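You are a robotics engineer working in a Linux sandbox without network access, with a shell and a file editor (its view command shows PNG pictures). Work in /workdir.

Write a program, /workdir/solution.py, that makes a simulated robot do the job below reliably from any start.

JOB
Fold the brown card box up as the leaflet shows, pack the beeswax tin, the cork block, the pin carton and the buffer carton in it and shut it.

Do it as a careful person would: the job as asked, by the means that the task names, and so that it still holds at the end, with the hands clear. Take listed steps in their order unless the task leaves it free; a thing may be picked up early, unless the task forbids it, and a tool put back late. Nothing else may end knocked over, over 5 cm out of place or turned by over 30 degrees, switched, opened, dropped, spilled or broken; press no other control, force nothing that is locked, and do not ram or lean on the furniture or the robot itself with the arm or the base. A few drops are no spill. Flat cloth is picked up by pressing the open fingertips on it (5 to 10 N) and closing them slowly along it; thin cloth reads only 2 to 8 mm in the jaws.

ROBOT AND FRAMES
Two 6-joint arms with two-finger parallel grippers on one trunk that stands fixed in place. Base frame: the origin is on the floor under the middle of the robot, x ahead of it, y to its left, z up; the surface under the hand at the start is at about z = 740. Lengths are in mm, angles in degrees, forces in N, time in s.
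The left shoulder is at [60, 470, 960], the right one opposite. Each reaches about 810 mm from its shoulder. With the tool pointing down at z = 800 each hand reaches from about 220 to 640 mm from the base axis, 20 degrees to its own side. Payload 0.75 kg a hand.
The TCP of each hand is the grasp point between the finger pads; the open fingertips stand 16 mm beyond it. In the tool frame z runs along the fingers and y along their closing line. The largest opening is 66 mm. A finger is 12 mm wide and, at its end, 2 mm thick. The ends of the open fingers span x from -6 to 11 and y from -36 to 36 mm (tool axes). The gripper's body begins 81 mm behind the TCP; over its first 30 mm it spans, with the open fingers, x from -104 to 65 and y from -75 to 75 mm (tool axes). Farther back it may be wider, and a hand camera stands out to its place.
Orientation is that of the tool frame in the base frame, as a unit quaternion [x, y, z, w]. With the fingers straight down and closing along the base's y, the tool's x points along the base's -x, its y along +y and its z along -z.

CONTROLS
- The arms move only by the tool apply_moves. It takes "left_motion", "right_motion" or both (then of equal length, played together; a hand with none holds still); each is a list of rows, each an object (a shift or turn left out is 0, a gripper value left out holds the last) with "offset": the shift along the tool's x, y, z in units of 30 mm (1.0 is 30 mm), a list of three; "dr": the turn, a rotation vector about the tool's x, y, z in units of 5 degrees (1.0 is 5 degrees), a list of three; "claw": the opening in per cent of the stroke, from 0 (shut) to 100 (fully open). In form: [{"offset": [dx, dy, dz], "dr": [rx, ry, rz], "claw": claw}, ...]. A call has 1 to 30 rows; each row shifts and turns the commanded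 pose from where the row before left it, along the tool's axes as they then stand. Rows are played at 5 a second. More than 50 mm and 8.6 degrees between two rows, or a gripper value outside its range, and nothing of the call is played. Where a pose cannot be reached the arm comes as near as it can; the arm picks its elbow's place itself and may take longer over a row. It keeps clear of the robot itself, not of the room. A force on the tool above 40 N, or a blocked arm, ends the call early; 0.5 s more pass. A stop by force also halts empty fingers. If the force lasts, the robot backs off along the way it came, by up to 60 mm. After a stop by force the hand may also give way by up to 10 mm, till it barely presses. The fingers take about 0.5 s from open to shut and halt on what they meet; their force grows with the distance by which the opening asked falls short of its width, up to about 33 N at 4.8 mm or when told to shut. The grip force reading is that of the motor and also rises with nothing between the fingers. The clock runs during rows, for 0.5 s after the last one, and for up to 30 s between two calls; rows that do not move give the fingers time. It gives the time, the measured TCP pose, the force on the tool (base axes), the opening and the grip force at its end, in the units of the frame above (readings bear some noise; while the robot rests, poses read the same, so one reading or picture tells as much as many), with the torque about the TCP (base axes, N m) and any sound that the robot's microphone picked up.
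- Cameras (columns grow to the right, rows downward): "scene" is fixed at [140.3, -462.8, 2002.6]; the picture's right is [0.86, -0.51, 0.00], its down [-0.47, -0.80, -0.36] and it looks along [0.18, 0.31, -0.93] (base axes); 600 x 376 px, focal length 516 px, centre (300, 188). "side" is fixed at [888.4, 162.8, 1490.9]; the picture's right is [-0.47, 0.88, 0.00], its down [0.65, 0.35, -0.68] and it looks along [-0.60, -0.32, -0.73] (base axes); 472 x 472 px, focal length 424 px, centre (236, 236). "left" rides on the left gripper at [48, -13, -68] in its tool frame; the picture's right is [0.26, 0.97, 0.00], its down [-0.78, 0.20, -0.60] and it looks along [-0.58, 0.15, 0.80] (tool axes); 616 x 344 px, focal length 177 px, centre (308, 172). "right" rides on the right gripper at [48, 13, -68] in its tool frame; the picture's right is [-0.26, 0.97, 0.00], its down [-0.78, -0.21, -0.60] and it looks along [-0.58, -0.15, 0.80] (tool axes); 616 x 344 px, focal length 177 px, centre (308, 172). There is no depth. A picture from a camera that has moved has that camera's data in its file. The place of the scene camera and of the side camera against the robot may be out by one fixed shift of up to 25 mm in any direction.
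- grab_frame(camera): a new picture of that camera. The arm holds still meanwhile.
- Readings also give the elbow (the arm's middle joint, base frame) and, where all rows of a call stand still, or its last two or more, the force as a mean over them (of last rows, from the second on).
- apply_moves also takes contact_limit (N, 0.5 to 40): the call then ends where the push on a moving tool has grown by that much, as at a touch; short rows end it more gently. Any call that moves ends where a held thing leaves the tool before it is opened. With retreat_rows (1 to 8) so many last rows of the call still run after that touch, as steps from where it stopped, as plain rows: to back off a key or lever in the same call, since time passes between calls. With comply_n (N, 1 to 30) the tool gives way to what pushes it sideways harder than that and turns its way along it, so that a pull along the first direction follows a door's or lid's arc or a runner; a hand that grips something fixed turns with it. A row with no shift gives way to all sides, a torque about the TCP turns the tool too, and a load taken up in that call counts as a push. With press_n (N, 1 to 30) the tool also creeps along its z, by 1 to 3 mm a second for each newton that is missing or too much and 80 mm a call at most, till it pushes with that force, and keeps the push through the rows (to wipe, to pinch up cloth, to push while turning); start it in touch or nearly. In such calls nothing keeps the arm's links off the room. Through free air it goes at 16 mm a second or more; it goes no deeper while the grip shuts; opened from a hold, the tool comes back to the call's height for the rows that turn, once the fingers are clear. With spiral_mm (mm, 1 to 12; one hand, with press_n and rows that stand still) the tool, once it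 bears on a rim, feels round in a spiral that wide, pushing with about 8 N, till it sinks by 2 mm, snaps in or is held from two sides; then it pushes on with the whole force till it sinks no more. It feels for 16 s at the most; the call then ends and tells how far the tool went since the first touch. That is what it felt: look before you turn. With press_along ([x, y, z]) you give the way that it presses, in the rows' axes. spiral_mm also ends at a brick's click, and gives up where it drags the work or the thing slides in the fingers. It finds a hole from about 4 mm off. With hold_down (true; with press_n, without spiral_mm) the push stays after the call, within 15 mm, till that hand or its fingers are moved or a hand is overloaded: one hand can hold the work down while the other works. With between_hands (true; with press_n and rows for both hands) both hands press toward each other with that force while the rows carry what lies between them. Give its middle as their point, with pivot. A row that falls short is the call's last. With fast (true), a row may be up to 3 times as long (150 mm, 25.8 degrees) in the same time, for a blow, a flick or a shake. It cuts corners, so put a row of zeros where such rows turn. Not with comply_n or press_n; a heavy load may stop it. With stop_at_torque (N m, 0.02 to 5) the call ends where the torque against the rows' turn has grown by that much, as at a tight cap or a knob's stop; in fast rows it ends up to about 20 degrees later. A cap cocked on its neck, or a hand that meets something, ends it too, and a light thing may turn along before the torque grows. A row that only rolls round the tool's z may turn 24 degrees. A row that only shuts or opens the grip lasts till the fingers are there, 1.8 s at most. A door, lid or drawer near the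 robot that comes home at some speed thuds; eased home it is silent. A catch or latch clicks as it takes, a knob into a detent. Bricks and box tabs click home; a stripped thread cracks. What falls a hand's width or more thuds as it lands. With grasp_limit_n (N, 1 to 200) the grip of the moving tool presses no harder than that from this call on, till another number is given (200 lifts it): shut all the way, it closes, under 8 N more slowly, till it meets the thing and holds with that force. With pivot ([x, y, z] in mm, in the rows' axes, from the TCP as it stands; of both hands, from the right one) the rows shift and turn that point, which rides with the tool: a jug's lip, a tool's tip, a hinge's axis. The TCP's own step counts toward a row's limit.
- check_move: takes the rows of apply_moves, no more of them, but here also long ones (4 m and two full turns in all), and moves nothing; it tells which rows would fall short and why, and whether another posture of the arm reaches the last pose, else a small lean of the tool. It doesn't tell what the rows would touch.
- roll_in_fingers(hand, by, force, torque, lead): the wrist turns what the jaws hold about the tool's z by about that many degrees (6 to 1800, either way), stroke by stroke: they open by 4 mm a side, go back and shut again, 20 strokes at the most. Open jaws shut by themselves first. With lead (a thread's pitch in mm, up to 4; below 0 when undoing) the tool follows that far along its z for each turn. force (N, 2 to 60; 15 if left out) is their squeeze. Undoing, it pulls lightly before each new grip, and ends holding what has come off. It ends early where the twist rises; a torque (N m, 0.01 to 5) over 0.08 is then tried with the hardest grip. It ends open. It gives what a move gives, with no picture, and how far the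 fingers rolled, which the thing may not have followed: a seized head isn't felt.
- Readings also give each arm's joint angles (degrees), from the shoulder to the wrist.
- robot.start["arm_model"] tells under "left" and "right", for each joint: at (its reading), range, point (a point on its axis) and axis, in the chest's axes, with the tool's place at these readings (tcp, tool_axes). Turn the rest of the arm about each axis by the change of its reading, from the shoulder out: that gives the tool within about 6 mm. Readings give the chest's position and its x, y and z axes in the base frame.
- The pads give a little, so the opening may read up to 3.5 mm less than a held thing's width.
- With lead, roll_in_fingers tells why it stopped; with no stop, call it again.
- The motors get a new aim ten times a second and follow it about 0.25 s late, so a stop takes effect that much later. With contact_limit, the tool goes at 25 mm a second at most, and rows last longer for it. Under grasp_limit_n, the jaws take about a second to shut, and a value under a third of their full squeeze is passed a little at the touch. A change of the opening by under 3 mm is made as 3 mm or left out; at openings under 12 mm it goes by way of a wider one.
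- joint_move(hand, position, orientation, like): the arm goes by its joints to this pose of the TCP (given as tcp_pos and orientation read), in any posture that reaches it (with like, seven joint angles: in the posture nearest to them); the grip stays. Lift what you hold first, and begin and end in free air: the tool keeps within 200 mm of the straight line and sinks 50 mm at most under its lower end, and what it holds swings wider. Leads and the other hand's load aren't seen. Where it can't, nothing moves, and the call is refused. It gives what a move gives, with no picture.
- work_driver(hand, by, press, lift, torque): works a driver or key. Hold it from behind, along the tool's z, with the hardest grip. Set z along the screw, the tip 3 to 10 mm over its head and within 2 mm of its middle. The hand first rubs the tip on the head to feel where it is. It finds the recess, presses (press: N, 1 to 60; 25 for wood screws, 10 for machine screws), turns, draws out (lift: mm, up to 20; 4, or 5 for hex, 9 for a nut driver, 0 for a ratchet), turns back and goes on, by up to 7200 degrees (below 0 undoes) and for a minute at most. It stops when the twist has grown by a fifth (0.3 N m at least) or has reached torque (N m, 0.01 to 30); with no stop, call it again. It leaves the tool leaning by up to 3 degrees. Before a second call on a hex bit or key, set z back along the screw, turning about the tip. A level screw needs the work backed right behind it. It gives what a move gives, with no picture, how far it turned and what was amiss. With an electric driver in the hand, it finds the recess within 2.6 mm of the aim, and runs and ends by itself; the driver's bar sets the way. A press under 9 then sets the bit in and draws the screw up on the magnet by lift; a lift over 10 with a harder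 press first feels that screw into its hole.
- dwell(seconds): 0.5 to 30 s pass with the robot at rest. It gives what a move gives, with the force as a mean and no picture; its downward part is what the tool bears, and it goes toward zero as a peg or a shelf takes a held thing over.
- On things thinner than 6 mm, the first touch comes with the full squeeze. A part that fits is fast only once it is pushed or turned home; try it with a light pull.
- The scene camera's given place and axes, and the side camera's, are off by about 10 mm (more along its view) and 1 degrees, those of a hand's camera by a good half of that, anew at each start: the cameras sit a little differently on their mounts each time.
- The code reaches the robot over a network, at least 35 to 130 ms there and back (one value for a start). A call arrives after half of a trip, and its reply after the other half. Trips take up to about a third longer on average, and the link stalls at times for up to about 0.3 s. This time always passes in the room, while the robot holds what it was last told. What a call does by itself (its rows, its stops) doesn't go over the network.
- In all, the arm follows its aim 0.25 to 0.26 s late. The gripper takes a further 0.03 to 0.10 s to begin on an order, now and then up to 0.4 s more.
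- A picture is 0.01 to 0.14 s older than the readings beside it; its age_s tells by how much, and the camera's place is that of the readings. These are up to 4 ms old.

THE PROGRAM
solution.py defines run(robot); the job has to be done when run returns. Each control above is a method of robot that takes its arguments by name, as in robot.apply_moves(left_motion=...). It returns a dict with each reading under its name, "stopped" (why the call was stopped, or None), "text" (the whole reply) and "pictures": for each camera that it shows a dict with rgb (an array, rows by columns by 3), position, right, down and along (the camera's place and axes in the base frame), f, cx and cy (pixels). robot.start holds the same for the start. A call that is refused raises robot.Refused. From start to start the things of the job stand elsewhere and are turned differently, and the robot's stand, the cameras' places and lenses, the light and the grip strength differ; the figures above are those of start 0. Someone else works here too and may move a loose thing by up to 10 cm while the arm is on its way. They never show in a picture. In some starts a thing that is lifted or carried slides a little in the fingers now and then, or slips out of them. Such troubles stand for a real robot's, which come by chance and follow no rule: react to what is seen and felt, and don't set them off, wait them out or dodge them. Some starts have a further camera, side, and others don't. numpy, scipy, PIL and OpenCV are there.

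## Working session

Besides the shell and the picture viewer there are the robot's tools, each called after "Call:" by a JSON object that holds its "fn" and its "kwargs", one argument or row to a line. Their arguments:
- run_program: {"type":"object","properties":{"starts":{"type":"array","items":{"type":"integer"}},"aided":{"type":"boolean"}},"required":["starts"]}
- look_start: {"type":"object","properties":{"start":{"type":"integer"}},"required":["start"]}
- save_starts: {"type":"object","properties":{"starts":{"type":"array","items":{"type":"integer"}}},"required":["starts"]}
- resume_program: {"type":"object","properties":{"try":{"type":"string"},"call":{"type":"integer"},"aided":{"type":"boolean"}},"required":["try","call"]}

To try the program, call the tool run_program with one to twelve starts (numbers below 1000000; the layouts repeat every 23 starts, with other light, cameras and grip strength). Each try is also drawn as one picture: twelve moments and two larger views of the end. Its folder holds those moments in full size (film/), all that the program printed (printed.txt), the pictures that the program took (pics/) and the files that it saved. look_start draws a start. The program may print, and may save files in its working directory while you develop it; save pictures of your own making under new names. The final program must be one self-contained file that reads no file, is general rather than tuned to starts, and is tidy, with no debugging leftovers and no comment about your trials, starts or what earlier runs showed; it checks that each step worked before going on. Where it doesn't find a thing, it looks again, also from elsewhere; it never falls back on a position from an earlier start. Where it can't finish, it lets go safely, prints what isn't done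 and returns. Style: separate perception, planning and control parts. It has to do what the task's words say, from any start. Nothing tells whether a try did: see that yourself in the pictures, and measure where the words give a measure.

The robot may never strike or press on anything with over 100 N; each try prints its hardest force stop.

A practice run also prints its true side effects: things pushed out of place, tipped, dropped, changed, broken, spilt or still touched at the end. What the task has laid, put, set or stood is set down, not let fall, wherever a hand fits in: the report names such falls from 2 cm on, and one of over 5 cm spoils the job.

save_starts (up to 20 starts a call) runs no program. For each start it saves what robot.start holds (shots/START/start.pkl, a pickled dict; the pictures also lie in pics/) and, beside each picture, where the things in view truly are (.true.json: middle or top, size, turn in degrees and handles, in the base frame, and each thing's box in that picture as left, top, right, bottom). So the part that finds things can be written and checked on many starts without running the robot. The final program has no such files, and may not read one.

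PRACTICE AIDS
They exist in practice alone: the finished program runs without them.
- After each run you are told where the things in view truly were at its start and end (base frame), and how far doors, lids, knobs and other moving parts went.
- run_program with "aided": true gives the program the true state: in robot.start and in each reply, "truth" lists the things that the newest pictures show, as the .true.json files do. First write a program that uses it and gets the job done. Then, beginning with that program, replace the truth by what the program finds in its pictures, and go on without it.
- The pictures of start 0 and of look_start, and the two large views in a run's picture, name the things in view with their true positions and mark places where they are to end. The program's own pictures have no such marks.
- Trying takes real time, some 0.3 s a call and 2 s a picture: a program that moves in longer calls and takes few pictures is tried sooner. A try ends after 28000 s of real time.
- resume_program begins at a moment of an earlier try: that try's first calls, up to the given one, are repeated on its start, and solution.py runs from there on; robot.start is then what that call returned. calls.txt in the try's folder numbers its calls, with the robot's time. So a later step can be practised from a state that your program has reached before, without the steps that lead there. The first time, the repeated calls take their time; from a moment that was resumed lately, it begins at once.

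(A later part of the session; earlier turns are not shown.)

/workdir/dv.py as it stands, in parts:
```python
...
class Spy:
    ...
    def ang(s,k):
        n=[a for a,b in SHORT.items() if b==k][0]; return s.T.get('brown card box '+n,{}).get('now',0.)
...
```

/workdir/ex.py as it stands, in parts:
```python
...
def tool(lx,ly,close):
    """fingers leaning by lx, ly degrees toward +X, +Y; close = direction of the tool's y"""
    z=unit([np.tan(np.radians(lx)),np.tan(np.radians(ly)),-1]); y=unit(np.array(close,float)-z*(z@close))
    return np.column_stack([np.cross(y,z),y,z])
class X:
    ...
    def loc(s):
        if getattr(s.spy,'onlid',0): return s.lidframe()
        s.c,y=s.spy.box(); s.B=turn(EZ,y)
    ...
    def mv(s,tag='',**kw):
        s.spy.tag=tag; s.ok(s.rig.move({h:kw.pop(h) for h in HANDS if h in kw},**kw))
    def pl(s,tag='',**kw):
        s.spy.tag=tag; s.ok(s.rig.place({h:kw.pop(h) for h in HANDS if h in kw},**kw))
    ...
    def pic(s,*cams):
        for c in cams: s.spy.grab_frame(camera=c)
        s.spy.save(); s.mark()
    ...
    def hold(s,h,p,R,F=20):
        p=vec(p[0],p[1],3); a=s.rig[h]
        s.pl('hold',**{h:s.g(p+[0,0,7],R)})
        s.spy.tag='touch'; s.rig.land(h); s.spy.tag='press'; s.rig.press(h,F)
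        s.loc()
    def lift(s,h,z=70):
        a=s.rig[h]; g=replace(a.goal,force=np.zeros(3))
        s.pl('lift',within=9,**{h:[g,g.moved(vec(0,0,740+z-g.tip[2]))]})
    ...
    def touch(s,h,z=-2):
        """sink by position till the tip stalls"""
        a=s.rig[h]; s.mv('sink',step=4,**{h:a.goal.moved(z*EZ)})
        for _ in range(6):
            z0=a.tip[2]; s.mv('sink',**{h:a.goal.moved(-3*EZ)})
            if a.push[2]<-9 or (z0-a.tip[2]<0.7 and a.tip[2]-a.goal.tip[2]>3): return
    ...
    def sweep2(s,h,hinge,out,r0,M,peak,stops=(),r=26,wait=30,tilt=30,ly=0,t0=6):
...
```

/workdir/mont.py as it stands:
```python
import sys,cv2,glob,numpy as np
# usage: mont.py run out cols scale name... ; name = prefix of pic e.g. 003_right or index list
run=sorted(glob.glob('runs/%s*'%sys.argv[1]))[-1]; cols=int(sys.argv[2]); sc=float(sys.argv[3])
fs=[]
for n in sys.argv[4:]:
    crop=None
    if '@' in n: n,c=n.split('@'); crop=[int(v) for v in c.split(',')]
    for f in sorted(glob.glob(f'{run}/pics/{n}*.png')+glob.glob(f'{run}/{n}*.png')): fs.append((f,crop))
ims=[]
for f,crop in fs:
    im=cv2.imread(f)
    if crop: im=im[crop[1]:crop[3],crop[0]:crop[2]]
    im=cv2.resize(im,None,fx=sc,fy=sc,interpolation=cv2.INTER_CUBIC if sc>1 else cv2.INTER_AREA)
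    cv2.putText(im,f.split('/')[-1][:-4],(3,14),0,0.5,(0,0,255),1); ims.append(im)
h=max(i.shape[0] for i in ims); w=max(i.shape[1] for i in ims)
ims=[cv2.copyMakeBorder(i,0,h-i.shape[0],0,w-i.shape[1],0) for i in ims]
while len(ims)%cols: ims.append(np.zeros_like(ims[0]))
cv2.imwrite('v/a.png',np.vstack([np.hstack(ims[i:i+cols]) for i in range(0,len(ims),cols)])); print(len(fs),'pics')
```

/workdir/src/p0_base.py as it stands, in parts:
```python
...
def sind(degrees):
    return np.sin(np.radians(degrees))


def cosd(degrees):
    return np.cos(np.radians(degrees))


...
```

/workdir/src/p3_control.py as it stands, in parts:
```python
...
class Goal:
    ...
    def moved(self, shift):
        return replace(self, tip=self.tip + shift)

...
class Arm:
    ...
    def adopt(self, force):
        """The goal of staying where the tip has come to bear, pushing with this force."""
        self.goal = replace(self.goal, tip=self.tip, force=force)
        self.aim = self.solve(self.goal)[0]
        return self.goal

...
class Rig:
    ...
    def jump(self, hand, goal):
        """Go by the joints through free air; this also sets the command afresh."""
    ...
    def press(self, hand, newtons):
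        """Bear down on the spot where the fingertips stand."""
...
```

Call:
{"fn": "resume_program", "kwargs": {
  "try": "042_start18",
  "call": 188,
  "aided": true
}}

```text
start 18: the program crashed; ended at 672 s after 60 calls; force stops 1, the hardest at 40 N; side effects: care box lid is still touched; care box right dust is still touched; picture: runs/043_start18/film.png
truly, at the start (base frame, mm): brown card box middle [319.0, -54.0, 741.0], turned -85.0 degrees; beeswax tin middle [325.0, 183.0, 758.0], turned 134.0 degrees; brown card box inside top [321.0, -54.0, 743.0], turned -85.0 degrees; cork block middle [385.0, 240.0, 758.0], turned 142.0 degrees; pin carton middle [312.0, -390.0, 758.0], turned 54.0 degrees; buffer carton middle [384.0, -433.0, 758.0], turned 65.0 degrees; brown card box left side middle [308.0, 74.0, 741.0], turned to 0.0 degrees (shut 90.0, open 0.0); brown card box left back ear middle [391.0, 80.0, 741.0], turned to 0.0 degrees (shut 90.0, open 0.0); brown card box left front ear middle [223.0, 67.0, 741.0], turned to -0.0 degrees (shut 90.0, open 0.0); finish goods board middle [360.0, 216.0, 744.0], turned 134.0 degrees; brown card box right side middle [330.0, -182.0, 741.0], turned to 0.0 degrees (shut 90.0, open 0.0); brown card box left lid wing middle [473.0, 77.0, 741.0], turned to 0.0 degrees (shut 90.0, open 0.0); brown card box back wall middle [402.0, -47.0, 741.0], turned to -0.0 degrees (shut 90.0, open 0.0); brown card box right back ear middle [412.0, -174.0, 741.0], turned to 0.0 degrees (shut 90.0, open 0.0); brown card box right front ear middle [245.0, -188.0, 741.0], turned to -0.0 degrees (shut 90.0, open 0.0); brown card box front wall middle [236.0, -61.0, 741.0], turned to -0.0 degrees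 (shut 90.0, open 0.0)
truly, at the end (base frame, mm): brown card box middle [276.0, -47.0, 781.0], turned -81.0 degrees; beeswax tin middle [325.0, 183.0, 758.0], turned 134.0 degrees; brown card box inside top [278.0, -46.0, 781.0], turned -81.0 degrees; cork block middle [385.0, 240.0, 758.0], turned 142.0 degrees; pin carton middle [312.0, -390.0, 758.0], turned 54.0 degrees; buffer carton middle [384.0, -433.0, 758.0], turned 65.0 degrees; brown card box right lid wing middle [441.0, -136.0, 755.0], turned to 49.2 degrees (shut 90.0, open 0.0); brown card box lid middle [421.0, -25.0, 743.0], turned to -0.3 degrees (shut 90.0, open 0.0); brown card box lid flap middle [480.0, -16.0, 760.0], turned to 79.6 degrees (shut 90.0, open 0.0); brown card box left lid wing middle [408.0, 79.0, 758.0], turned to 82.0 degrees (shut 90.0, open 0.0); brown card box back wall middle [344.0, -37.0, 742.0], turned to 40.6 degrees (shut 90.0, open 0.0); brown card box right back ear middle [347.0, -120.0, 760.0], turned to 87.4 degrees (shut 90.0, open 0.0); brown card box left back ear middle [324.0, 44.0, 759.0], turned to 84.0 degrees (shut 90.0, open 0.0); brown card box right side middle [306.0, -151.0, 798.0], turned to 88.5 degrees (shut 90.0, open 0.0); brown card box left side middle [274.0, 61.0, 798.0], turned to 88.5 degrees (shut 90.0, open 0.0); brown card box wall top middle [259.0, -49.0, 852.0], turned to 79.8 degrees (shut 90.0, open 0.0)
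truly, parts that move: brown card box left side turns from 90 (shut) to 0 (open) degrees: 0 at the start, 0 to 88.5 on the way, 88.5 at the end; brown card box left back ear turns from 90 (shut) to 0 (open) degrees: 0 at the start, 0 to 87.5 on the way, 84 at the end; brown card box left front ear turns from 90 (shut) to 0 (open) degrees: -0 at the start, -0 to -0 on the way, -0 at the end; brown card box right side turns from 90 (shut) to 0 (open) degrees: 0 at the start, 0 to 88.5 on the way, 88.5 at the end; brown card box left lid wing turns from 90 (shut) to 0 (open) degrees: 0 at the start, -1.5 to 137.9 on the way, 82 at the end; brown card box back wall turns from 90 (shut) to 0 (open) degrees: -0 at the start, -0 to 68.6 on the way, 40.6 at the end; brown card box right back ear turns from 90 (shut) to 0 (open) degrees: 0 at the start, 0 to 88 on the way, 87.4 at the end; brown card box right front ear turns from 90 (shut) to 0 (open) degrees: -0 at the start, -0 to 89.5 on the way, 89.5 at the end
Traceback (most recent call last):
  File "solution.py", line 8, in run
    x.wing2('left'); x.pic('scene'); x.wing2('right'); x.pic('scene','side','left','right')
                                     ~~~~~~~^^^^^^^^^
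  File "/workdir/ex.py", line 255, in wing2
    s.scoop2(h,(174,sg*102),sg*EY,35,0.2)
    ~~~~~~~~^^^^^^^^^^^^^^^^^^^^^^^^^^^^^
  File "/workdir/ex.py", line 233, in scoop2
    s.mv('off',step=10,**{h:[g.moved(8*e(0)),g.moved(22*e(0)+10*EZ)],o:held0})
    ~~~~^^^^^^^^^^^^^^^^^^^^^^^^^^^^^^^^^^^^^^^^^^^^^^^^^^^^^^^^^^^^^^^^^^^^^^
  File "/workdir/ex.py", line 25, in mv
    s.spy.tag=tag; s.ok(s.rig.move({h:kw.pop(h) for h in HANDS if h in kw},**kw))
                   ~~~~^^^^^^^^^^^^^^^^^^^^^^^^^^^^^^^^^^^^^^^^^^^^^^^^^^^^^^^^^^
  File "/workdir/ex.py", line 29, in ok
    if not v: s.pic('scene','left','right'); raise Failed('stopped')
                                             ^^^^^^^^^^^^^^^^^^^^^^^
p0_base.Failed: stopped
```

```bash
cd /workdir && ./L | cut -c1-200
```

```text
#189   | box=277,-57,782/y7/t41 LS=89 RS=89 LFE=90 RFE=90 LBE=84 RBE=88 FW=89 WT=80 IW=99 BW=41 FLAP=134 
#190 back R(217,-41,12) e(0.5,-1.4,0.4) P(4,4,-2) w2  | box=278,-61,783/y8/t42 BW=42 FLAP=96 LW=0.8 
#191 open R(216,-39,12) e(-1.0,0.7,-0.2) P(2,1,-0) w26  | box=278,-61,782/y8/t41 FLAP=80 
#192 up R(212,-40,73) e(-0.0,0.4,1.4) P(-3,-2,2) w26  | box=278,-61,782/y8/t42 
#193  pic scene |  
#194  R(168,-63,70) e(-42.7,-23.1,-2.0) P(-5,-3,1) w26  |  
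#195  L(169,126,80) e(85.9,-74.1,-60.2) P(2,-4,-1)   |  
#196 gap L(169,126,79) e(0.2,-0.1,-0.6) P(1,-1,-0)  R(167,-65,69) e(-1.3,-1.6,-0.6) P(1,0,3)   |  
#197 hold R(174,-46,9) e(0.3,-0.6,-1.2) P(3,2,-2)   |  
#198 touch R(176,-44,1) e(2.3,0.5,-8.7) P(4,3,-7)   | box=279,-60,783/y8/t42 
#199 press R(176,-45,1) e(2.3,0.4,-0.5) P(-4,-3,-23)   |  
#200 over L(172.9,144.9,5.4) e(-1.0,0.9,-1.7) P(0,0,-1)   |  
#201 sink L(172.2,146.2,-0.9) e(-1.7,2.2,-1.2) P(2,-4,-6)   |  
#202 sink L(172.3,146.1,-1.0) e(-1.6,2.1,1.8) P(4,-5,-10)   |  
#203 slide L(173.3,142.0,-1.0) e(1.6,2.9,0.0) P(5,-12,-9)   |  
#204 load L(175.6,137.3,-1.4) e(3.3,-1.8,0.1) P(3,-19,2)  R(177,-49,1) e(3.1,-1.5,-0.4) P(-1,8,-23)   | box=280,-61,783/y8/t42 LW=0.6 
#205 arc15 L(176.6,136.3,2.5) e(0.6,0.2,-5.4) P(2,-21,4)   | box=281,-61,783/y8/t42 LW=7.1 
   t 6 r 34.2
#206 arc30 L(176.7,121.3,28.1) e(0.7,-10.1,7.6) P(-1,-9,-5)   | LW=58 
   t 58 r 36.0
#207 arc45 L(176.5,118.8,29.4) e(-0.1,-18.4,14.2) P(-5,-4,-8)   | LW=62 
   t 62 r 36.4
#208 off L(175.6,158.9,28.4) e(-0.2,-0.7,1.7) P(-3,3,2)  R(177,-50,1) e(3.6,-2.7,-0.3) P(-6,-1,-28)   | LW=35 
#209 over L(174.2,147.0,27.4) e(0.1,-0.0,0.7) P(-2,3,2)   |  
#210 under L(175.0,127.2,2.7) e(0.9,-0.7,0.1) P(3,-3,-2)   |  
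#211 arc60 L(174.0,109.4,27.8) e(-0.5,-6.5,5.2) P(0,-4,3)   | LW=69 
#212 arc90 L(172.5,94.1,32.3) e(-2.0,-9.0,5.4) P(-0,-6,-1)   | LW=96 
#213 arc135 L(169.1,77.7,20.0) e(-5.3,-6.7,-1.0) P(1,-4,-5)   | LW=134 
#214   | box=280,-61,783/y8/t42 LW=138 
#215 back L(172.8,125.4,71.6) e(-1.2,-0.7,-0.3) P(-3,3,2)   | LW=82 
#216 lift R(175,-49,66) e(1.2,-1.8,-3.7) P(-0,-0,2)   | box=280,-61,782/y8/t42 
#217  pic scene |  
#218  L(171,64,82) e(-3.2,-33.3,-6.7) P(3,-4,-1)   |  
#219  R(171,-125,69) e(-1.9,-78.2,-0.7) P(-5,-2,2)   |  
#220 gap L(171,64,81) e(0.1,0.0,-0.3) P(1,-2,-1)  R(170,-126,69) e(-1.9,-1.2,-0.0) P(-2,-2,2)   |  
#221 hold L(174,46,10) e(-0.5,1.5,-0.1) P(3,-3,-1)   |  
#222 touch L(175,43,-2) e(1.1,-1.6,-12.2) P(3,-6,-8)   | box=282,-63,782/y8/t42 
#223 press L(175,44,-2) e(1.2,-1.2,0.1) P(-4,7,-22)   | box=282,-63,783/y8/t42 
#224 over R(172.4,-143.9,5.2) e(-1.4,0.1,-1.9) P(-1,-0,-2)   |  
#225 sink R(173.0,-144.4,-0.5) e(-1.2,-0.4,-0.7) P(1,1,-4)   |  
#226 sink R(173.0,-144.4,-0.6) e(-0.9,-0.4,2.3) P(4,2,-9)   |  
#227 sink R(173.1,-144.3,-0.7) e(-0.7,-0.3,5.2) P(7,4,-14)   |  
#228 slide R(173.4,-143.7,-0.7) e(0.9,-6.5,-0.1) P(7,8,-9)   |  
#229 load L(172,51,-2) e(1.5,-0.4,0.1) P(1,-8,-24)  R(173.6,-133.5,-0.4) e(0.6,3.8,0.7) P(2,17,-0)   | box=282,-62,783/y8/t42 
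#230 arc15 R(173.8,-133.2,4.3) e(0.4,-0.8,-4.6) P(2,17,4)   | RW=8.1 
   t 9 r 35.0
#231 arc30 R(173.4,-103.0,34.7) e(-1.7,24.7,14.6) P(-5,5,-5)   | box=282,-63,783/y8/t42 RW=83 
   t 83 r 37.0
#232 arc45 R(153.5,-106.1,8.9) e(-22.3,41.8,-1.5) P(-5,-4,2)   | RW=35 
   t 53 r 13.2
SLIPPED
#233 off L(172,51,-2) e(1.4,-0.4,0.2) P(-4,6,-28)  R(175.0,-170.2,22.0) e(1.0,-0.1,0.7) P(-5,-1,3)   | RW=31 
#234 over R(168.4,-145.7,4.6) e(-5.7,-1.7,-2.8) P(4,2,-2)   |  
#235  R(172.2,-143.1,5.0) e(-2.1,0.8,-2.0) P(3,1,-2)   |  
#236  R(173.7,-143.7,5.2) e(-0.4,0.3,-1.6) P(2,1,-1)   |  
#237 sink R(173.8,-144.1,0.6) e(-0.0,-0.2,0.6) P(3,2,-1)   |  
#238 sink R(174.5,-143.9,-0.4) e(0.7,0.0,2.6) P(5,3,-3)   |  
#239 sink R(174.5,-144.0,-0.4) e(1.2,-0.0,5.6) P(11,6,-10)   |  
#240 slide R(174.2,-128.1,0.1) e(-1.0,8.9,0.7) P(4,2,-1)   |  
#241 load L(171,49,-2) e(1.4,-0.5,0.1) P(-0,-6,-24)  R(169.3,-103.9,2.8) e(-7.0,32.8,4.3) P(-1,3,4)   | RW=74 
#242 arc15 R(173.5,-101.9,12.6) e(5.8,1.1,0.2) P(-0,14,9)   | box=285,-63,788/y9/t42 RW=79 
   t 23 r 35.4
#243 arc30 R(173.9,-101.4,16.0) e(5.9,-0.4,-0.7) P(1,16,8)   | box=285,-62,789/y9/t42 
   t 27 r 36.3
#244 arc45 R(173.7,-101.1,20.0) e(5.8,-6.3,-5.6) P(0,15,9)   | box=285,-61,791/y9/t42 RW=78 
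   t 33 r 37.8
#245 off L(171,51,0) e(1.0,1.2,2.2) P(2,-2,-1)  R(171.5,-106.7,24.3) e(3.7,10.0,-11.6) P(4,2,-0)   | box=276,-48,782/y9/t40 RBE=87 BW=41 RW=51 stopped in row 4 (left hand): the force on the tool passe
#246  pic scene | box=276,-47,782/y9/t40 RW=50 
#247  pic left |  
#248  pic right | box=276,-47,781/y9/t40 RW=49 
```

```bash
cd /workdir && cat >> ex.py <<'EOF'
    def flatten(s,h,peak=168,Y=50,r=27,wait=30):
        sg=SIGN[h]; a=s.rig[h]; H=vec(217.5,sg*Y,1.5); u=lambda t:vec(cosd(t),0,sind(t))
        def at(th,off=1.5,f=1): return s.g(H+r*u(th)-off*u(th+90),tool(np.interp(th,[80,150],[0,15]),-12*sg,sg*EX),0,f*np.interp(th,[80,130,170],[0,9,12])*u(th+90))
        s.pl('over',within=5,**{h:[at(80,22).moved(50*EZ),at(80,22)]})
        for a0,b in((80,130),(130,peak)): s.mv('flat',step=6,**{h:[at(t) for t in np.linspace(a0,b,5)]})
        s.spy.dwell(seconds=wait)
        s.mv('back',step=12,**{h:[at(t,4,0) for t in np.linspace(peak,90,5)]+[at(90,10,0).moved(50*EZ)]})
    def tip(s,h,Y=50,px=350,top=44):
        sg=SIGN[h]; P=vec(61.5,sg*Y,1.5); u=lambda t:vec(cosd(t),0,sind(t)); fl=s.spy.ang('FLAP'); p0=(s.c+s.B@vec(61.5,0,0))[0]
        def at(t,gap=0,up=0):
            f=np.interp(t,[0,top],[fl,fl-10])
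            return s.g(P+156*u(t)+(14+up)*u(t+f),tool(t+f-90,0,sg*EX),gap).moved(np.interp(t,[10,top],[0,px-p0])*EX)
        s.pl('over',**{h:at(0,30,50)}); s.mv('down',step=15,**{h:at(0,30)}); s.mv('grip',rest=3,**{h:at(0)})
        s.mv('tip',step=15,**{h:[at(t) for t in np.linspace(0,top,8)]})
        s.mv('open',rest=2,**{h:at(top,30)}); s.pl('up',within=9,**{h:at(top,30,50)}); s.spy.onlid=0; s.loc()
EOF
cat > solution.py <<'EOF'
import sys; sys.path.insert(0,'/workdir')
from ex import *
def run(robot):
    x=X(robot,231,'043'); x.spy.onlid=1; x.loc(); a=x.rig['right']; b=x.rig['left']
    g=replace(a.goal,force=np.zeros(3)); x.mv('off',step=10,right=[g.moved(-8*EY),g.moved(-22*EY+10*EZ)],left=replace(b.goal,force=b.goal.force*EZ))
    x.sweep2('right',(174,-102),-EY,35,0.2,135); x.lift('left')
    x.rig.jump('right',x.g((245,-70,110),tool(0,12,-EX))); x.mv('gap',right=replace(a.goal,gap=0))
    x.hold('left',(165,45),tool(0,-22,EY),22)
    x.flatten('right'); x.lift('left',100); x.pl('away',within=9,left=x.g((150,200,160),tool(0,-22,EY))); x.pic('scene'); x.loc()
    x.tip('right'); x.pic('scene','side','left','right')
EOF
```

```text
(no output)
```

Call:
{"fn": "resume_program", "kwargs": {
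  "try": "043_start18",
  "call": 231,
  "aided": true
}}

```text
start 18: the program ran to its end; ended at 760 s after 32 calls; force stops 0; side effects: none; picture: runs/044_start18/film.png
truly, at the start (base frame, mm): brown card box middle [319.0, -54.0, 741.0], turned -85.0 degrees; beeswax tin middle [325.0, 183.0, 758.0], turned 134.0 degrees; brown card box inside top [321.0, -54.0, 743.0], turned -85.0 degrees; cork block middle [385.0, 240.0, 758.0], turned 142.0 degrees; pin carton middle [312.0, -390.0, 758.0], turned 54.0 degrees; buffer carton middle [384.0, -433.0, 758.0], turned 65.0 degrees; brown card box left side middle [308.0, 74.0, 741.0], turned to 0.0 degrees (shut 90.0, open 0.0); brown card box left back ear middle [391.0, 80.0, 741.0], turned to 0.0 degrees (shut 90.0, open 0.0); brown card box left front ear middle [223.0, 67.0, 741.0], turned to -0.0 degrees (shut 90.0, open 0.0); finish goods board middle [360.0, 216.0, 744.0], turned 134.0 degrees; brown card box right side middle [330.0, -182.0, 741.0], turned to 0.0 degrees (shut 90.0, open 0.0); brown card box left lid wing middle [473.0, 77.0, 741.0], turned to 0.0 degrees (shut 90.0, open 0.0); brown card box back wall middle [402.0, -47.0, 741.0], turned to -0.0 degrees (shut 90.0, open 0.0); brown card box right back ear middle [412.0, -174.0, 741.0], turned to 0.0 degrees (shut 90.0, open 0.0); brown card box right front ear middle [245.0, -188.0, 741.0], turned to -0.0 degrees (shut 90.0, open 0.0); brown card box front wall middle [236.0, -61.0, 741.0], turned to -0.0 degrees (shut 90.0, open 0.0)
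truly, at the end (base frame, mm): brown card box middle [298.0, -70.0, 741.0], turned -83.0 degrees; beeswax tin middle [325.0, 183.0, 758.0], turned 134.0 degrees; brown card box inside top [299.0, -70.0, 743.0], turned -83.0 degrees; cork block middle [385.0, 240.0, 758.0], turned 142.0 degrees; pin carton middle [312.0, -390.0, 758.0], turned 54.0 degrees; buffer carton middle [384.0, -433.0, 758.0], turned 65.0 degrees; brown card box lid flap middle [459.0, -49.0, 862.0], turned to 90.6 degrees (shut 90.0, open 0.0); brown card box right lid wing middle [434.0, -155.0, 824.0], turned to 92.8 degrees (shut 90.0, open 0.0); brown card box lid middle [430.0, -53.0, 810.0], turned to -0.2 degrees (shut 90.0, open 0.0); brown card box left lid wing middle [408.0, 49.0, 824.0], turned to 82.0 degrees (shut 90.0, open 0.0); brown card box right back ear middle [367.0, -145.0, 764.0], turned to 87.6 degrees (shut 90.0, open 0.0); brown card box back wall middle [374.0, -60.0, 756.0], turned to 43.8 degrees (shut 90.0, open 0.0); finish goods board middle [360.0, 216.0, 744.0], turned 134.0 degrees; brown card box left back ear middle [347.0, 20.0, 764.0], turned to 84.6 degrees (shut 90.0, open 0.0); brown card box wall top middle [240.0, -78.0, 785.0], turned to 79.8 degrees (shut 90.0, open 0.0); brown card box left side middle [284.0, 36.0, 763.0], turned to 88.5 degrees (shut 90.0, open 0.0)
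truly, parts that move: brown card box left side turns from 90 (shut) to 0 (open) degrees: 0 at the start, 0 to 88.5 on the way, 88.5 at the end; brown card box left back ear turns from 90 (shut) to 0 (open) degrees: 0 at the start, 0 to 84.6 on the way, 84.6 at the end; brown card box left front ear turns from 90 (shut) to 0 (open) degrees: -0 at the start, -0 to -0 on the way, -0 at the end; brown card box right side turns from 90 (shut) to 0 (open) degrees: 0 at the start, 0 to 88.5 on the way, 88.5 at the end; brown card box left lid wing turns from 90 (shut) to 0 (open) degrees: 0 at the start, -0.7 to 137.9 on the way, 82 at the end; brown card box back wall turns from 90 (shut) to 0 (open) degrees: -0 at the start, -0 to 43.9 on the way, 43.8 at the end; brown card box right back ear turns from 90 (shut) to 0 (open) degrees: 0 at the start, 0 to 87.8 on the way, 87.6 at the end; brown card box right front ear turns from 90 (shut) to 0 (open) degrees: -0 at the start, -0 to -0 on the way, -0 at the end
```

```bash
cd /workdir && ./L | cut -c1-200
```

```text
#232 off L(171,49,-2) e(1.3,-0.4,0.2) P(-2,5,-25)  R(168,-118,37) e(-1.0,0.8,0.1) P(-5,-3,3)   | box=282,-62,783/y8/t42 LS=89 RS=89 LFE=90 RFE=90 LBE=84 RBE=88 FW=89 WT=80 IW=99 BW=42 FLAP=80 LW=82 RW
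#233 over R(175.5,-148.4,27.0) e(1.4,-1.4,0.4) P(-0,0,-1)   |  
#234 under R(173.7,-128.3,3.2) e(-0.2,-0.3,0.5) P(4,1,-2)   |  
#235 arc135 R(166.0,-71.9,18.7) e(-8.7,12.7,-2.2) P(0,2,-3)   | RW=151 
#236   | RW=155 
#237 back R(173.2,-125.9,72.6) e(-0.8,0.1,0.7) P(-1,0,2)   | RW=93 
#238 lift L(170,51,66) e(0.2,1.2,-4.2) P(-1,1,2)   | box=283,-63,782/y8/t42 
#239  R(242,-73,101) e(67.8,24.7,12.8) P(6,4,1)   |  
#240 gap R(242,-73,101) e(0.3,-0.1,-0.4) P(1,1,-1)   |  
#241 hold L(163,47,6) e(-1.6,2.4,-3.9) P(-0,1,-1)   |  
#242  L(163,48,5) e(-2.2,3.2,-5.5) P(4,-4,-1)   |  
#243  L(164,45,8) e(-1.3,-0.2,-1.9) P(3,-3,-2)   |  
#244 touch L(164,42,-2) e(-1.0,-2.5,-12.1) P(3,-7,-9)   | box=283,-64,782/y8/t42 
#245 press L(165,42,-2) e(-0.5,-2.8,0.1) P(-1,3,-22)   | box=284,-64,783/y8/t42 
#246 over R(240,-49,22) e(-3.5,1.0,-2.7) P(1,1,-2)   |  
#247 flat R(190,-51,16) e(-10.8,-0.6,-7.5) P(-8,-3,0)   | FLAP=158 
#248 flat R(187,-48,12) e(-4.0,1.6,3.1) P(3,4,-21)   | FLAP=168 
#249   |  
#250 back R(229,-51,80) e(1.6,-0.6,1.2) P(-2,-0,2)   | FLAP=100 
#251 lift L(164,45,99) e(0.0,-1.7,-1.2) P(-0,1,3)   | box=285,-64,782/y8/t42 
#252 away L(152,200,158) e(2.4,0.3,-1.6) P(-3,3,1)   |  
#253  pic scene |  
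#254 over R(207,-49,66) e(0.7,1.1,1.4) P(-5,-5,1) w30  |  
#255 down R(216,-49,15) e(1.1,1.1,-0.5) P(4,2,-1) w30  |  
#256 grip R(217,-49,15) e(2.3,1.1,-0.3) P(2,2,-1) w2  | box=286,-66,782/y9/t41 FLAP=99 
#257 tip R(185,-52,120) e(1.5,0.4,0.6) P(-3,-4,2) w2  | box=297,-70,743/y7/t1 LBE=85 BW=44 FLAP=91 
#258 open R(185,-53,121) e(1.6,0.1,1.1) P(-3,-3,2) w30  | box=298,-70,741/y7/t0 
#259 up R(150,-53,156) e(1.4,-0.4,0.4) P(-3,-3,2) w30  |  
#260  pic scene |  
#261  pic side |  
#262  pic left |  
#263  pic right |  
```

```bash
cd /workdir && sed -i 's/f=np.interp(t,\[0,top\],\[fl,fl-10\])/f=fl+3/' ex.py && cat >> ex.py <<'EOF'
    def shut(s,h,Y=45,z=3):
        sg=SIGN[h]; o=OTHER[h]; s.loc(); P=vec(61.5,sg*Y,1.5); u=lambda t:vec(cosd(t),0,sind(t)); b0=s.spy.ang('BW'); R=lambda l:tool(l,0,sg*EX)
        Rh=tool(25,24*sg,EY); s.rig.jump(o,s.g((-20,-sg*80,110),Rh)); s.mv('gap',**{o:replace(s.rig[o].goal,gap=0)})
        s.hold(o,(5,-sg*58),Rh,12); s.spy.finger={h:EX}; H=P+157*u(b0)
        s.rig.jump(h,s.g(H+[-20,0,70],R(0)))
        s.pl('down',within=6,**{h:[s.g(H+[14,0,45],R(0),66,finger=EX),s.g(H+[14,0,-16],R(0),66,finger=EX)]})
        s.mv('raise',step=12,**{h:[s.g(P+157*u(t)+[2,0,-16],R(np.interp(t,[55,88],[0,-18])),66,np.interp(t,[b0,90],[0,2])*u(t+90),finger=EX) for t in np.linspace(b0+2,88,8)]})
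        def at(g,gap=23,l=None,F=None,b=90):
            e=u(180-g); l=np.interp(g,[0,15,35,90],[-5,0,22,-26]) if l is None else l
            F=np.interp(g,[0,40,60,85],[4,4,4,3])*u(np.interp(g,[0,40,85],[-95,-100,-130])) if F is None else F
            return s.g(P+43.2*u(b)+100*e+1.5*u(90-g),R(l),gap,F,finger=EX)
        s.mv('vee',step=8,**{h:[at(84,66,F=-2*EX),at(84,40,F=-2*EX),at(84,23,F=-2*EX),at(80)]},rest=2); s.pic('side')
        g=replace(s.rig[o].goal,force=np.zeros(3)); s.pl('leave',within=9,**{o:[g,g.moved(-120*g.rot[:,2])]}); s.pl('leave',within=9,**{o:s.g((-40,-sg*200,160),Rh)})
        a=80
        for b in (60,40,25,15,8,0):
            s.mv('lid%d'%b,step=8,swing=4,**{h:[at(t) for t in np.linspace(a,b,4)]}); a=b
        s.pic('side'); s.mv('press',**{h:at(0,F=-12*EZ)},rest=2); s.spy.dwell(seconds=10); s.pic('side')
        s.mv('ease',**{h:at(0,F=0*EZ)},rest=2); s.mv('ease',**{h:at(8,F=0*EZ)},rest=2);  s.mv('ease',**{h:at(25,F=0*EZ)},rest=2)
        s.pl('up',within=9,**{h:s.rig[h].goal.moved(60*EZ)}); s.spy.dwell(seconds=10)
EOF
cat > solution.py <<'EOF'
import sys; sys.path.insert(0,'/workdir')
from ex import *
def run(robot):
    x=X(robot,253,'044'); x.spy.onlid=1; x.loc()
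    x.tip('right'); x.pic('scene'); x.shut('right'); x.pic('scene','side','right')
EOF
```

```text
(no output)
```

Call:
{"fn": "resume_program", "kwargs": {
  "try": "044_start18",
  "call": 253,
  "aided": true
}}

```text
start 18: the program ran to its end; ended at 821 s after 39 calls; force stops 0; side effects: care box roll is still touched; care box lid is still touched; care box flap is still touched; picture: runs/045_start18/film.png
truly, at the start (base frame, mm): brown card box middle [319.0, -54.0, 741.0], turned -85.0 degrees; beeswax tin middle [325.0, 183.0, 758.0], turned 134.0 degrees; brown card box inside top [321.0, -54.0, 743.0], turned -85.0 degrees; cork block middle [385.0, 240.0, 758.0], turned 142.0 degrees; pin carton middle [312.0, -390.0, 758.0], turned 54.0 degrees; buffer carton middle [384.0, -433.0, 758.0], turned 65.0 degrees; brown card box left side middle [308.0, 74.0, 741.0], turned to 0.0 degrees (shut 90.0, open 0.0); brown card box left back ear middle [391.0, 80.0, 741.0], turned to 0.0 degrees (shut 90.0, open 0.0); brown card box left front ear middle [223.0, 67.0, 741.0], turned to -0.0 degrees (shut 90.0, open 0.0); finish goods board middle [360.0, 216.0, 744.0], turned 134.0 degrees; brown card box right side middle [330.0, -182.0, 741.0], turned to 0.0 degrees (shut 90.0, open 0.0); brown card box left lid wing middle [473.0, 77.0, 741.0], turned to 0.0 degrees (shut 90.0, open 0.0); brown card box back wall middle [402.0, -47.0, 741.0], turned to -0.0 degrees (shut 90.0, open 0.0); brown card box right back ear middle [412.0, -174.0, 741.0], turned to 0.0 degrees (shut 90.0, open 0.0); brown card box right front ear middle [245.0, -188.0, 741.0], turned to -0.0 degrees (shut 90.0, open 0.0); brown card box front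 wall middle [236.0, -61.0, 741.0], turned to -0.0 degrees (shut 90.0, open 0.0)
truly, at the end (base frame, mm): brown card box middle [249.0, -68.0, 782.0], turned -90.0 degrees; beeswax tin middle [325.0, 183.0, 758.0], turned 134.0 degrees; cork block middle [385.0, 240.0, 758.0], turned 142.0 degrees; pin carton middle [312.0, -390.0, 758.0], turned 54.0 degrees; buffer carton middle [384.0, -433.0, 758.0], turned 65.0 degrees; brown card box right lid wing middle [259.0, -170.0, 920.0], turned to 92.7 degrees (shut 90.0, open 0.0); brown card box lid middle [275.0, -68.0, 921.0], turned to 3.2 degrees (shut 90.0, open 0.0); brown card box right back ear middle [278.0, -151.0, 838.0], turned to 89.2 degrees (shut 90.0, open 0.0); brown card box lid flap middle [256.0, -68.0, 960.0], turned to 144.9 degrees (shut 90.0, open 0.0); brown card box back wall middle [291.0, -68.0, 845.0], turned to 57.8 degrees (shut 90.0, open 0.0); brown card box left lid wing middle [260.0, 40.0, 920.0], turned to 68.0 degrees (shut 90.0, open 0.0); brown card box right side middle [235.0, -175.0, 798.0], turned to 88.6 degrees (shut 90.0, open 0.0); brown card box left side middle [235.0, 39.0, 798.0], turned to 88.6 degrees (shut 90.0, open 0.0); brown card box left back ear middle [279.0, 14.0, 839.0], turned to 86.4 degrees (shut 90.0, open 0.0); brown card box right front ear middle [191.0, -148.0, 760.0], turned to 89.5 degrees (shut 90.0, open 0.0); brown card box wall top middle [177.0, -68.0, 776.0], turned to 79.9 degrees (shut 90.0, open 0.0)
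truly, parts that move: brown card box left side turns from 90 (shut) to 0 (open) degrees: 0 at the start, 0 to 88.6 on the way, 88.6 at the end; brown card box left back ear turns from 90 (shut) to 0 (open) degrees: 0 at the start, 0 to 88.4 on the way, 86.4 at the end; brown card box left front ear turns from 90 (shut) to 0 (open) degrees: -0 at the start, -0 to -0 on the way, -0 at the end; brown card box right side turns from 90 (shut) to 0 (open) degrees: 0 at the start, 0 to 88.6 on the way, 88.6 at the end; brown card box left lid wing turns from 90 (shut) to 0 (open) degrees: 0 at the start, 0 to 82.1 on the way, 68 at the end; brown card box back wall turns from 90 (shut) to 0 (open) degrees: -0 at the start, -0 to 90.8 on the way, 57.8 at the end; brown card box right back ear turns from 90 (shut) to 0 (open) degrees: 0 at the start, 0 to 89.2 on the way, 89.2 at the end; brown card box right front ear turns from 90 (shut) to 0 (open) degrees: -0 at the start, -0 to 89.5 on the way, 89.5 at the end
```

```bash
cd /workdir && ./L | cut -c1-200
```

```text
#254 over R(203,-49,66) e(0.6,1.3,2.3) P(-6,-4,2) w30  | box=285,-64,782/y8/t42 LS=89 RS=89 LFE=90 RFE=90 LBE=84 RBE=88 FW=89 WT=80 IW=99 BW=42 FLAP=100 LW=82 RW=93 
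#255 down R(215,-49,14) e(1.2,0.8,-1.1) P(4,3,-1) w30  |  
#256 grip R(216,-49,14) e(2.2,0.6,-1.0) P(2,1,-1) w2  | box=286,-65,782/y8/t41 FLAP=102 
#257 tip R(183,-52,116) e(0.8,0.8,-1.2) P(-3,-4,2) w2  | box=301,-66,742/y7/t0 LBE=85 BW=46 
#258 open R(183,-53,118) e(1.0,-0.6,0.7) P(-2,-3,2) w30  | box=301,-67,741/y7/t0 FLAP=101 
#259 up R(140,-53,144) e(0.8,-0.2,-0.1) P(-2,-3,3) w30  |  
#260  pic scene |  
#261  L(-20,82,107) e(-134.0,-125.1,-52.9) P(0,1,-1)   |  
#262 gap L(-20,82,106) e(0.3,0.3,-1.4) P(-1,1,-2)   |  
#263 hold L(3,58,11) e(-2.0,0.4,1.2) P(1,-2,-2)   |  
#264 touch L(4,55,7) e(-0.8,-3.1,-2.8) P(1,-4,-5)   |  
#265  L(4,55,7) e(-0.4,-3.5,0.0) P(0,-4,-7)   | box=302,-67,741/y7/t0 
#266 press L(4,56,7) e(0.2,-3.6,-0.1) P(-1,8,-13)   | box=302,-68,741/y7/t0 
#267  R(162.9,-46.6,176.0) e(40.0,-0.7,31.9) P(6,4,1) w30  | box=302,-67,741/y7/t0 
#268 down R(185.4,-45.7,96.0) e(0.6,0.3,-2.0) P(-0,-1,-2)   |  
#269 raise R(85.0,-45.0,142.5) e(5.9,-4.9,-0.3) P(-10,-4,2)   | box=295,-69,742/y3/t0 LBE=88 BW=78 LID=4.3 LW=79 
#270 vee R(80.8,-41.3,142.2) e(8.7,-9.4,-1.1) P(-10,-2,-1) w23  | box=282,-73,741/y-2/t0 LID=7.5 FLAP=106 LW=67 
#271  pic side |  
#272 leave L(9,93,105) e(0.1,0.4,-3.0) P(-1,3,2)   | box=238,-63,742/y0/t1 BW=69 LID=3.2 LW=68 
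#273 leave L(0,188,160) e(0.5,-0.6,0.1) P(-0,3,1)   |  
#274 lid60 R(77.8,-44.9,132.2) e(-4.2,0.7,0.3) P(-3,-4,-3) w23  | box=239,-64,741/y-1/t0 BW=79 LID=6.6 FLAP=143 
#275 lid40 R(52.5,-50.2,109.2) e(-3.2,-1.7,-0.9) P(-2,-5,-1) w23  | box=238,-66,742/y0/t0 BW=90 LID=8.6 FLAP=144 
#276 lid25 R(48.7,-51.4,91.6) e(6.0,-1.2,3.1) P(-3,3,-6) w24  | box=237,-66,741/y0/t0 BW=91 LID=13.4 
#277 lid15 R(49.1,-52.5,78.1) e(12.3,-1.5,5.8) P(-4,3,-10) w24  | FW=90 LID=19.1 FLAP=164 
#278 lid8 R(52.0,-51.7,72.4) e(17.5,-0.1,11.9) P(-5,3,-18) w25  | LID=17.2 FLAP=165 
#279 lid0 R(57.0,-51.1,61.4) e(23.9,0.8,14.7) P(-7,3,-21) w24  | LID=12.9 FLAP=167 
#280  pic side |  
#281 press R(57.8,-51.0,61.1) e(23.7,0.8,14.4) P(-7,-0,-32) w24  | box=236,-66,741/y0/t0 
#282   | FW=91 LID=13.0 
#283  pic side |  
#284 ease R(56.9,-51.4,61.6) e(22.6,0.4,14.9) P(-8,0,-2) w25  | box=236,-66,742/y0/t0 LID=12.7 
#285 ease R(53.4,-51.9,68.1) e(20.0,-0.2,7.6) P(-12,-8,0) w25  | box=238,-66,745/y0/t3 LID=11.9 
#286 ease R(39.1,-50.1,91.3) e(4.6,-1.8,3.0) P(-3,-5,-1) w23  | box=245,-68,757/y0/t14 FW=90 LID=11.0 FLAP=168 
#287 up R(31.1,-49.4,150.8) e(1.0,-2.1,2.5) P(-1,-1,3) w23  | box=249,-69,784/y0/t44 FW=89 BW=56 LID=3.8 FLAP=147 stopped in row 2 (right hand): the held thing left the tool; the commanded pose is now
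#288  R(32.3,-49.4,148.5) e(2.1,-2.2,0.2) P(-0,2,-2) w23  | box=249,-69,783/y0/t42 BW=58 LID=3.2 FLAP=145 
#289   | box=249,-68,782/y0/t42 
#290  pic scene |  
#291  pic side | LBE=86 
#292  pic right | RBE=89 
```

```bash
cd /workdir && ls runs/045*/pics; python mont.py 045 3 1.5 '*side@100,30,420,330'
```

```text
301_scene.json
301_scene.png
308_scene.json
308_scene.png
319_side.json
319_side.png
328_side.json
328_side.png
332_side.json
332_side.png
339_scene.json
339_scene.png
340_side.json
340_side.png
341_right.json
341_right.png
4 pics
```

View /workdir/v/a.png

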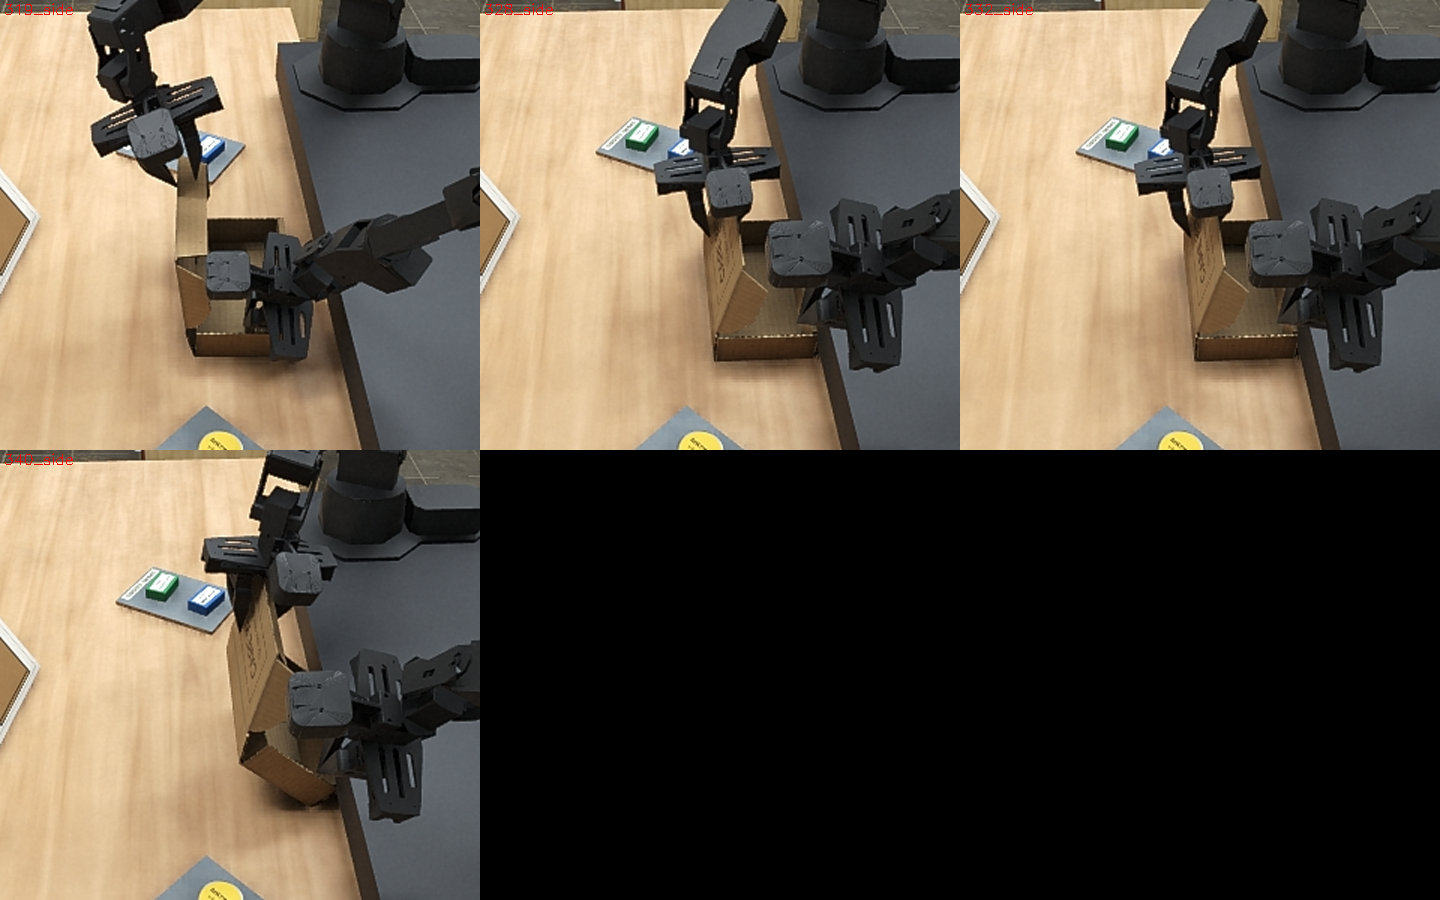

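```bash
cd /workdir && cat >> ex.py <<'EOF'
    def shut2(s,h,Y=45,F=14):
        sg=SIGN[h]; o=OTHER[h]; s.loc(); P=vec(61.5,-sg*Y,1.5); u=lambda t:vec(cosd(t),0,sind(t)); b0=s.spy.ang('BW')
        Rh=tool(0,55*sg,-sg*EX); b=s.rig[o]; T=vec(-18,-sg*94,46)
        s.rig.jump(o,s.g(T+[0,-sg*20,60],Rh)); s.pl('over',**{o:s.g(T+[0,0,8],Rh,36)})
        s.touch(o,-8); b.adopt(-4*EZ); s.rig.press(o,F); s.loc()
        R=lambda ly:tool(0,-sg*ly,EY); H=P+157*u(b0)
        s.rig.jump(h,s.g(H+[-10,0,70],R(25))); s.mv('gap',**{h:replace(s.rig[h].goal,gap=0)})
        s.pl('down',within=6,**{h:[s.g(H+[24,0,45],R(25)),s.g(H+[24,0,-20],R(25))]})
        s.mv('raise',step=12,**{h:[s.g(P+157*u(t)+[11,0,-20],R(25),0,np.interp(t,[b0,90],[0,2])*u(t+90)) for t in np.linspace(b0+2,90,8)]})
        def at(g,F=None,ly=None):
            F=3*u(np.interp(g,[0,45,90],[-100,-115,-170])) if F is None else F
            return s.g(P*[1,np.interp(g,[10,45],[0,1]),1]*0+P+43.2*EZ+93*u(180-g)+1.5*u(90-g)+np.interp(g,[74,90],[5.5,10])*EX,R(25),0,F)
        s.mv('lid70',step=8,**{h:[at(t) for t in np.linspace(88,70,4)]}); s.mv('lid48',step=8,**{h:[at(t) for t in np.linspace(70,48,4)]}); s.pic('side')
        g=replace(b.goal,force=np.zeros(3)); s.pl('leave',within=9,**{o:[g,g.moved(6*EZ),g.moved(-60*g.rot[:,2]+10*EZ)]})
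        a=48
        for c in (35,25,15,8,0):
            s.mv('lid%d'%c,step=8,swing=4,**{h:[at(t) for t in np.linspace(a,c,4)]}); a=c
        s.pic('side'); s.mv('press',**{h:at(0,F=-12*EZ)},rest=2); s.spy.dwell(seconds=10); s.pic('side')
        s.mv('ease',**{h:at(0,F=0*EZ)},rest=2); s.mv('ease',**{h:at(8,F=0*EZ)},rest=2);  s.mv('ease',**{h:at(25,F=0*EZ)},rest=2)
        s.pl('up',within=9,**{h:s.rig[h].goal.moved(60*EZ)}); s.spy.dwell(seconds=10)
EOF
cat > solution.py <<'EOF'
import sys; sys.path.insert(0,'/workdir')
from ex import *
def run(robot):
    x=X(robot,260,'045'); x.shut2('right'); x.pic('scene','side','right')
EOF
```

```text
(no output)
```

Call:
{"fn": "resume_program", "kwargs": {
  "try": "045_start18",
  "call": 260,
  "aided": true
}}

```text
start 18: the program ran to its end; ended at 819 s after 32 calls; force stops 0; side effects: none; picture: runs/046_start18/film.png
truly, at the start (base frame, mm): brown card box middle [319.0, -54.0, 741.0], turned -85.0 degrees; beeswax tin middle [325.0, 183.0, 758.0], turned 134.0 degrees; brown card box inside top [321.0, -54.0, 743.0], turned -85.0 degrees; cork block middle [385.0, 240.0, 758.0], turned 142.0 degrees; pin carton middle [312.0, -390.0, 758.0], turned 54.0 degrees; buffer carton middle [384.0, -433.0, 758.0], turned 65.0 degrees; brown card box left side middle [308.0, 74.0, 741.0], turned to 0.0 degrees (shut 90.0, open 0.0); brown card box left back ear middle [391.0, 80.0, 741.0], turned to 0.0 degrees (shut 90.0, open 0.0); brown card box left front ear middle [223.0, 67.0, 741.0], turned to -0.0 degrees (shut 90.0, open 0.0); finish goods board middle [360.0, 216.0, 744.0], turned 134.0 degrees; brown card box right side middle [330.0, -182.0, 741.0], turned to 0.0 degrees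 (shut 90.0, open 0.0); brown card box left lid wing middle [473.0, 77.0, 741.0], turned to 0.0 degrees (shut 90.0, open 0.0); brown card box back wall middle [402.0, -47.0, 741.0], turned to -0.0 degrees (shut 90.0, open 0.0); brown card box right back ear middle [412.0, -174.0, 741.0], turned to 0.0 degrees (shut 90.0, open 0.0); brown card box right front ear middle [245.0, -188.0, 741.0], turned to -0.0 degrees (shut 90.0, open 0.0); brown card box front wall middle [236.0, -61.0, 741.0], turned to -0.0 degrees (shut 90.0, open 0.0)
truly, at the end (base frame, mm): brown card box middle [265.0, -84.0, 741.0], turned -74.0 degrees; beeswax tin middle [325.0, 183.0, 758.0], turned 134.0 degrees; brown card box inside top [267.0, -84.0, 743.0], turned -74.0 degrees; cork block middle [385.0, 240.0, 758.0], turned 142.0 degrees; pin carton middle [312.0, -390.0, 758.0], turned 54.0 degrees; buffer carton middle [384.0, -433.0, 758.0], turned 65.0 degrees; brown card box left lid wing middle [351.0, 49.0, 827.0], turned to 82.0 degrees (shut 90.0, open 0.0); brown card box left side middle [236.0, 18.0, 763.0], turned to 90.7 degrees (shut 90.0, open 0.0); brown card box left back ear middle [299.0, 11.0, 763.0], turned to 87.0 degrees (shut 90.0, open 0.0); brown card box lid flap middle [412.0, -42.0, 865.0], turned to 100.7 degrees (shut 90.0, open 0.0); brown card box lid middle [389.0, -49.0, 814.0], turned to 0.8 degrees (shut 90.0, open 0.0); brown card box wall top middle [209.0, -101.0, 785.0], turned to 79.8 degrees (shut 90.0, open 0.0); brown card box back wall middle [338.0, -63.0, 757.0], turned to 46.6 degrees (shut 90.0, open 0.0); brown card box inner wall middle [212.0, -100.0, 765.0], turned to 99.0 degrees (shut 90.0, open 0.0); brown card box front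 wall middle [206.0, -102.0, 763.0], turned to 89.4 degrees (shut 90.0, open 0.0); finish goods board middle [360.0, 216.0, 744.0], turned 134.0 degrees
truly, parts that move: brown card box left side turns from 90 (shut) to 0 (open) degrees: 0 at the start, 0 to 90.7 on the way, 90.7 at the end; brown card box left back ear turns from 90 (shut) to 0 (open) degrees: 0 at the start, 0 to 87.1 on the way, 87 at the end; brown card box left front ear turns from 90 (shut) to 0 (open) degrees: -0 at the start, -0 to -0 on the way, -0 at the end; brown card box right side turns from 90 (shut) to 0 (open) degrees: 0 at the start, 0 to 88.5 on the way, 88.5 at the end; brown card box left lid wing turns from 90 (shut) to 0 (open) degrees: 0 at the start, 0 to 82 on the way, 82 at the end; brown card box back wall turns from 90 (shut) to 0 (open) degrees: -0 at the start, -0 to 46.6 on the way, 46.6 at the end; brown card box right back ear turns from 90 (shut) to 0 (open) degrees: 0 at the start, 0 to 87.6 on the way, 87.6 at the end; brown card box right front ear turns from 90 (shut) to 0 (open) degrees: -0 at the start, -0 to -0 on the way, -0 at the end
```

```bash
cd /workdir && ./L | cut -c1-200
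```

```text
#261  L(-17,115,104) e(-130.8,-92.1,-55.8) P(-1,0,-1)   | box=301,-67,741/y7/t0 LS=89 RS=89 LFE=90 RFE=90 LBE=85 RBE=88 FW=89 WT=80 IW=99 BW=46 FLAP=101 LW=82 RW=93 
#262 over L(-19,95,53) e(0.4,0.5,-0.6) P(1,-2,-2) w36  | box=302,-67,741/y7/t0 
#263 sink L(-18,94,53) e(0.4,-4.7,7.2) P(1,-4,-9) w36  | box=305,-71,741/y9/t0 
#264 sink L(-17,94,53) e(0.5,-6.0,10.2) P(2,-5,-12) w36  | box=305,-72,741/y9/t0 LS=90 LBE=86 
#265  L(-19,106,35) e(-2.0,11.5,-18.1) P(-1,1,-1) w36  | LS=91 LBE=87 
#266  L(-21,118,18) e(-3.3,24.3,-35.1) P(-1,-0,-1) w36  | BW=45 
#267  L(-21,123,12) e(-4.0,28.5,-40.8) P(-1,2,-9) w36  |  
#268  R(157,38,174) e(57.1,86.2,29.2) P(6,3,-0) w30  | box=307,-71,741/y11/t0 FLAP=99 
#269 gap R(158,37,172) e(0.7,-0.8,-1.9) P(2,2,-2)   |  
#270 down R(196,35,90) e(1.7,-2.3,-3.7) P(-1,-1,-2)   | BW=42 
#271 raise R(111,41,139) e(-7.9,5.1,0.2) P(-4,-4,2)   | box=265,-84,741/y16/t0 BW=47 LID=0.8 FLAP=101 
#272 lid70 R(74,45,131) e(-9.4,4.0,-2.0) P(-4,-3,1)   |  
#273 lid48 R(47,46,113) e(-6.4,1.2,-2.0) P(-4,-3,1)   |  
#274  pic side |  
#275 leave L(42,142,102) e(-1.4,-2.8,4.9) P(-1,2,2) w36  |  
#276 lid35 R(33,46,97) e(-5.9,-0.2,-2.5) P(-0,-1,-2)   |  
#277 lid25 R(25,46,83) e(-5.9,-0.9,-2.8) P(-1,0,-2)   |  
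#278 lid15 R(20,48,67) e(-5.2,-0.1,-3.5) P(-0,-1,-2)   |  
#279 lid8 R(18,47,56) e(-4.6,-0.8,-3.2) P(-0,-1,-2)   |  
#280 lid0 R(17,47,43) e(-4.3,-1.2,-3.0) P(-1,-1,-2)   |  
#281  pic side |  
#282 press R(12,42,34) e(-9.2,-5.9,-12.6) P(1,0,-1)   |  
#283   |  
#284  pic side |  
#285 ease R(21,51,49) e(-0.3,2.5,3.1) P(-1,-0,2)   |  
#286 ease R(21,51,61) e(-1.3,2.8,1.5) P(-0,0,3)   |  
#287 ease R(30,48,89) e(-1.0,1.3,3.2) P(0,-1,4)   |  
#288 up R(28,47,149) e(-2.4,-0.3,3.4) P(0,-1,3)   |  
#289   |  
#290  pic scene |  
#291  pic side |  
#292  pic right |  
```

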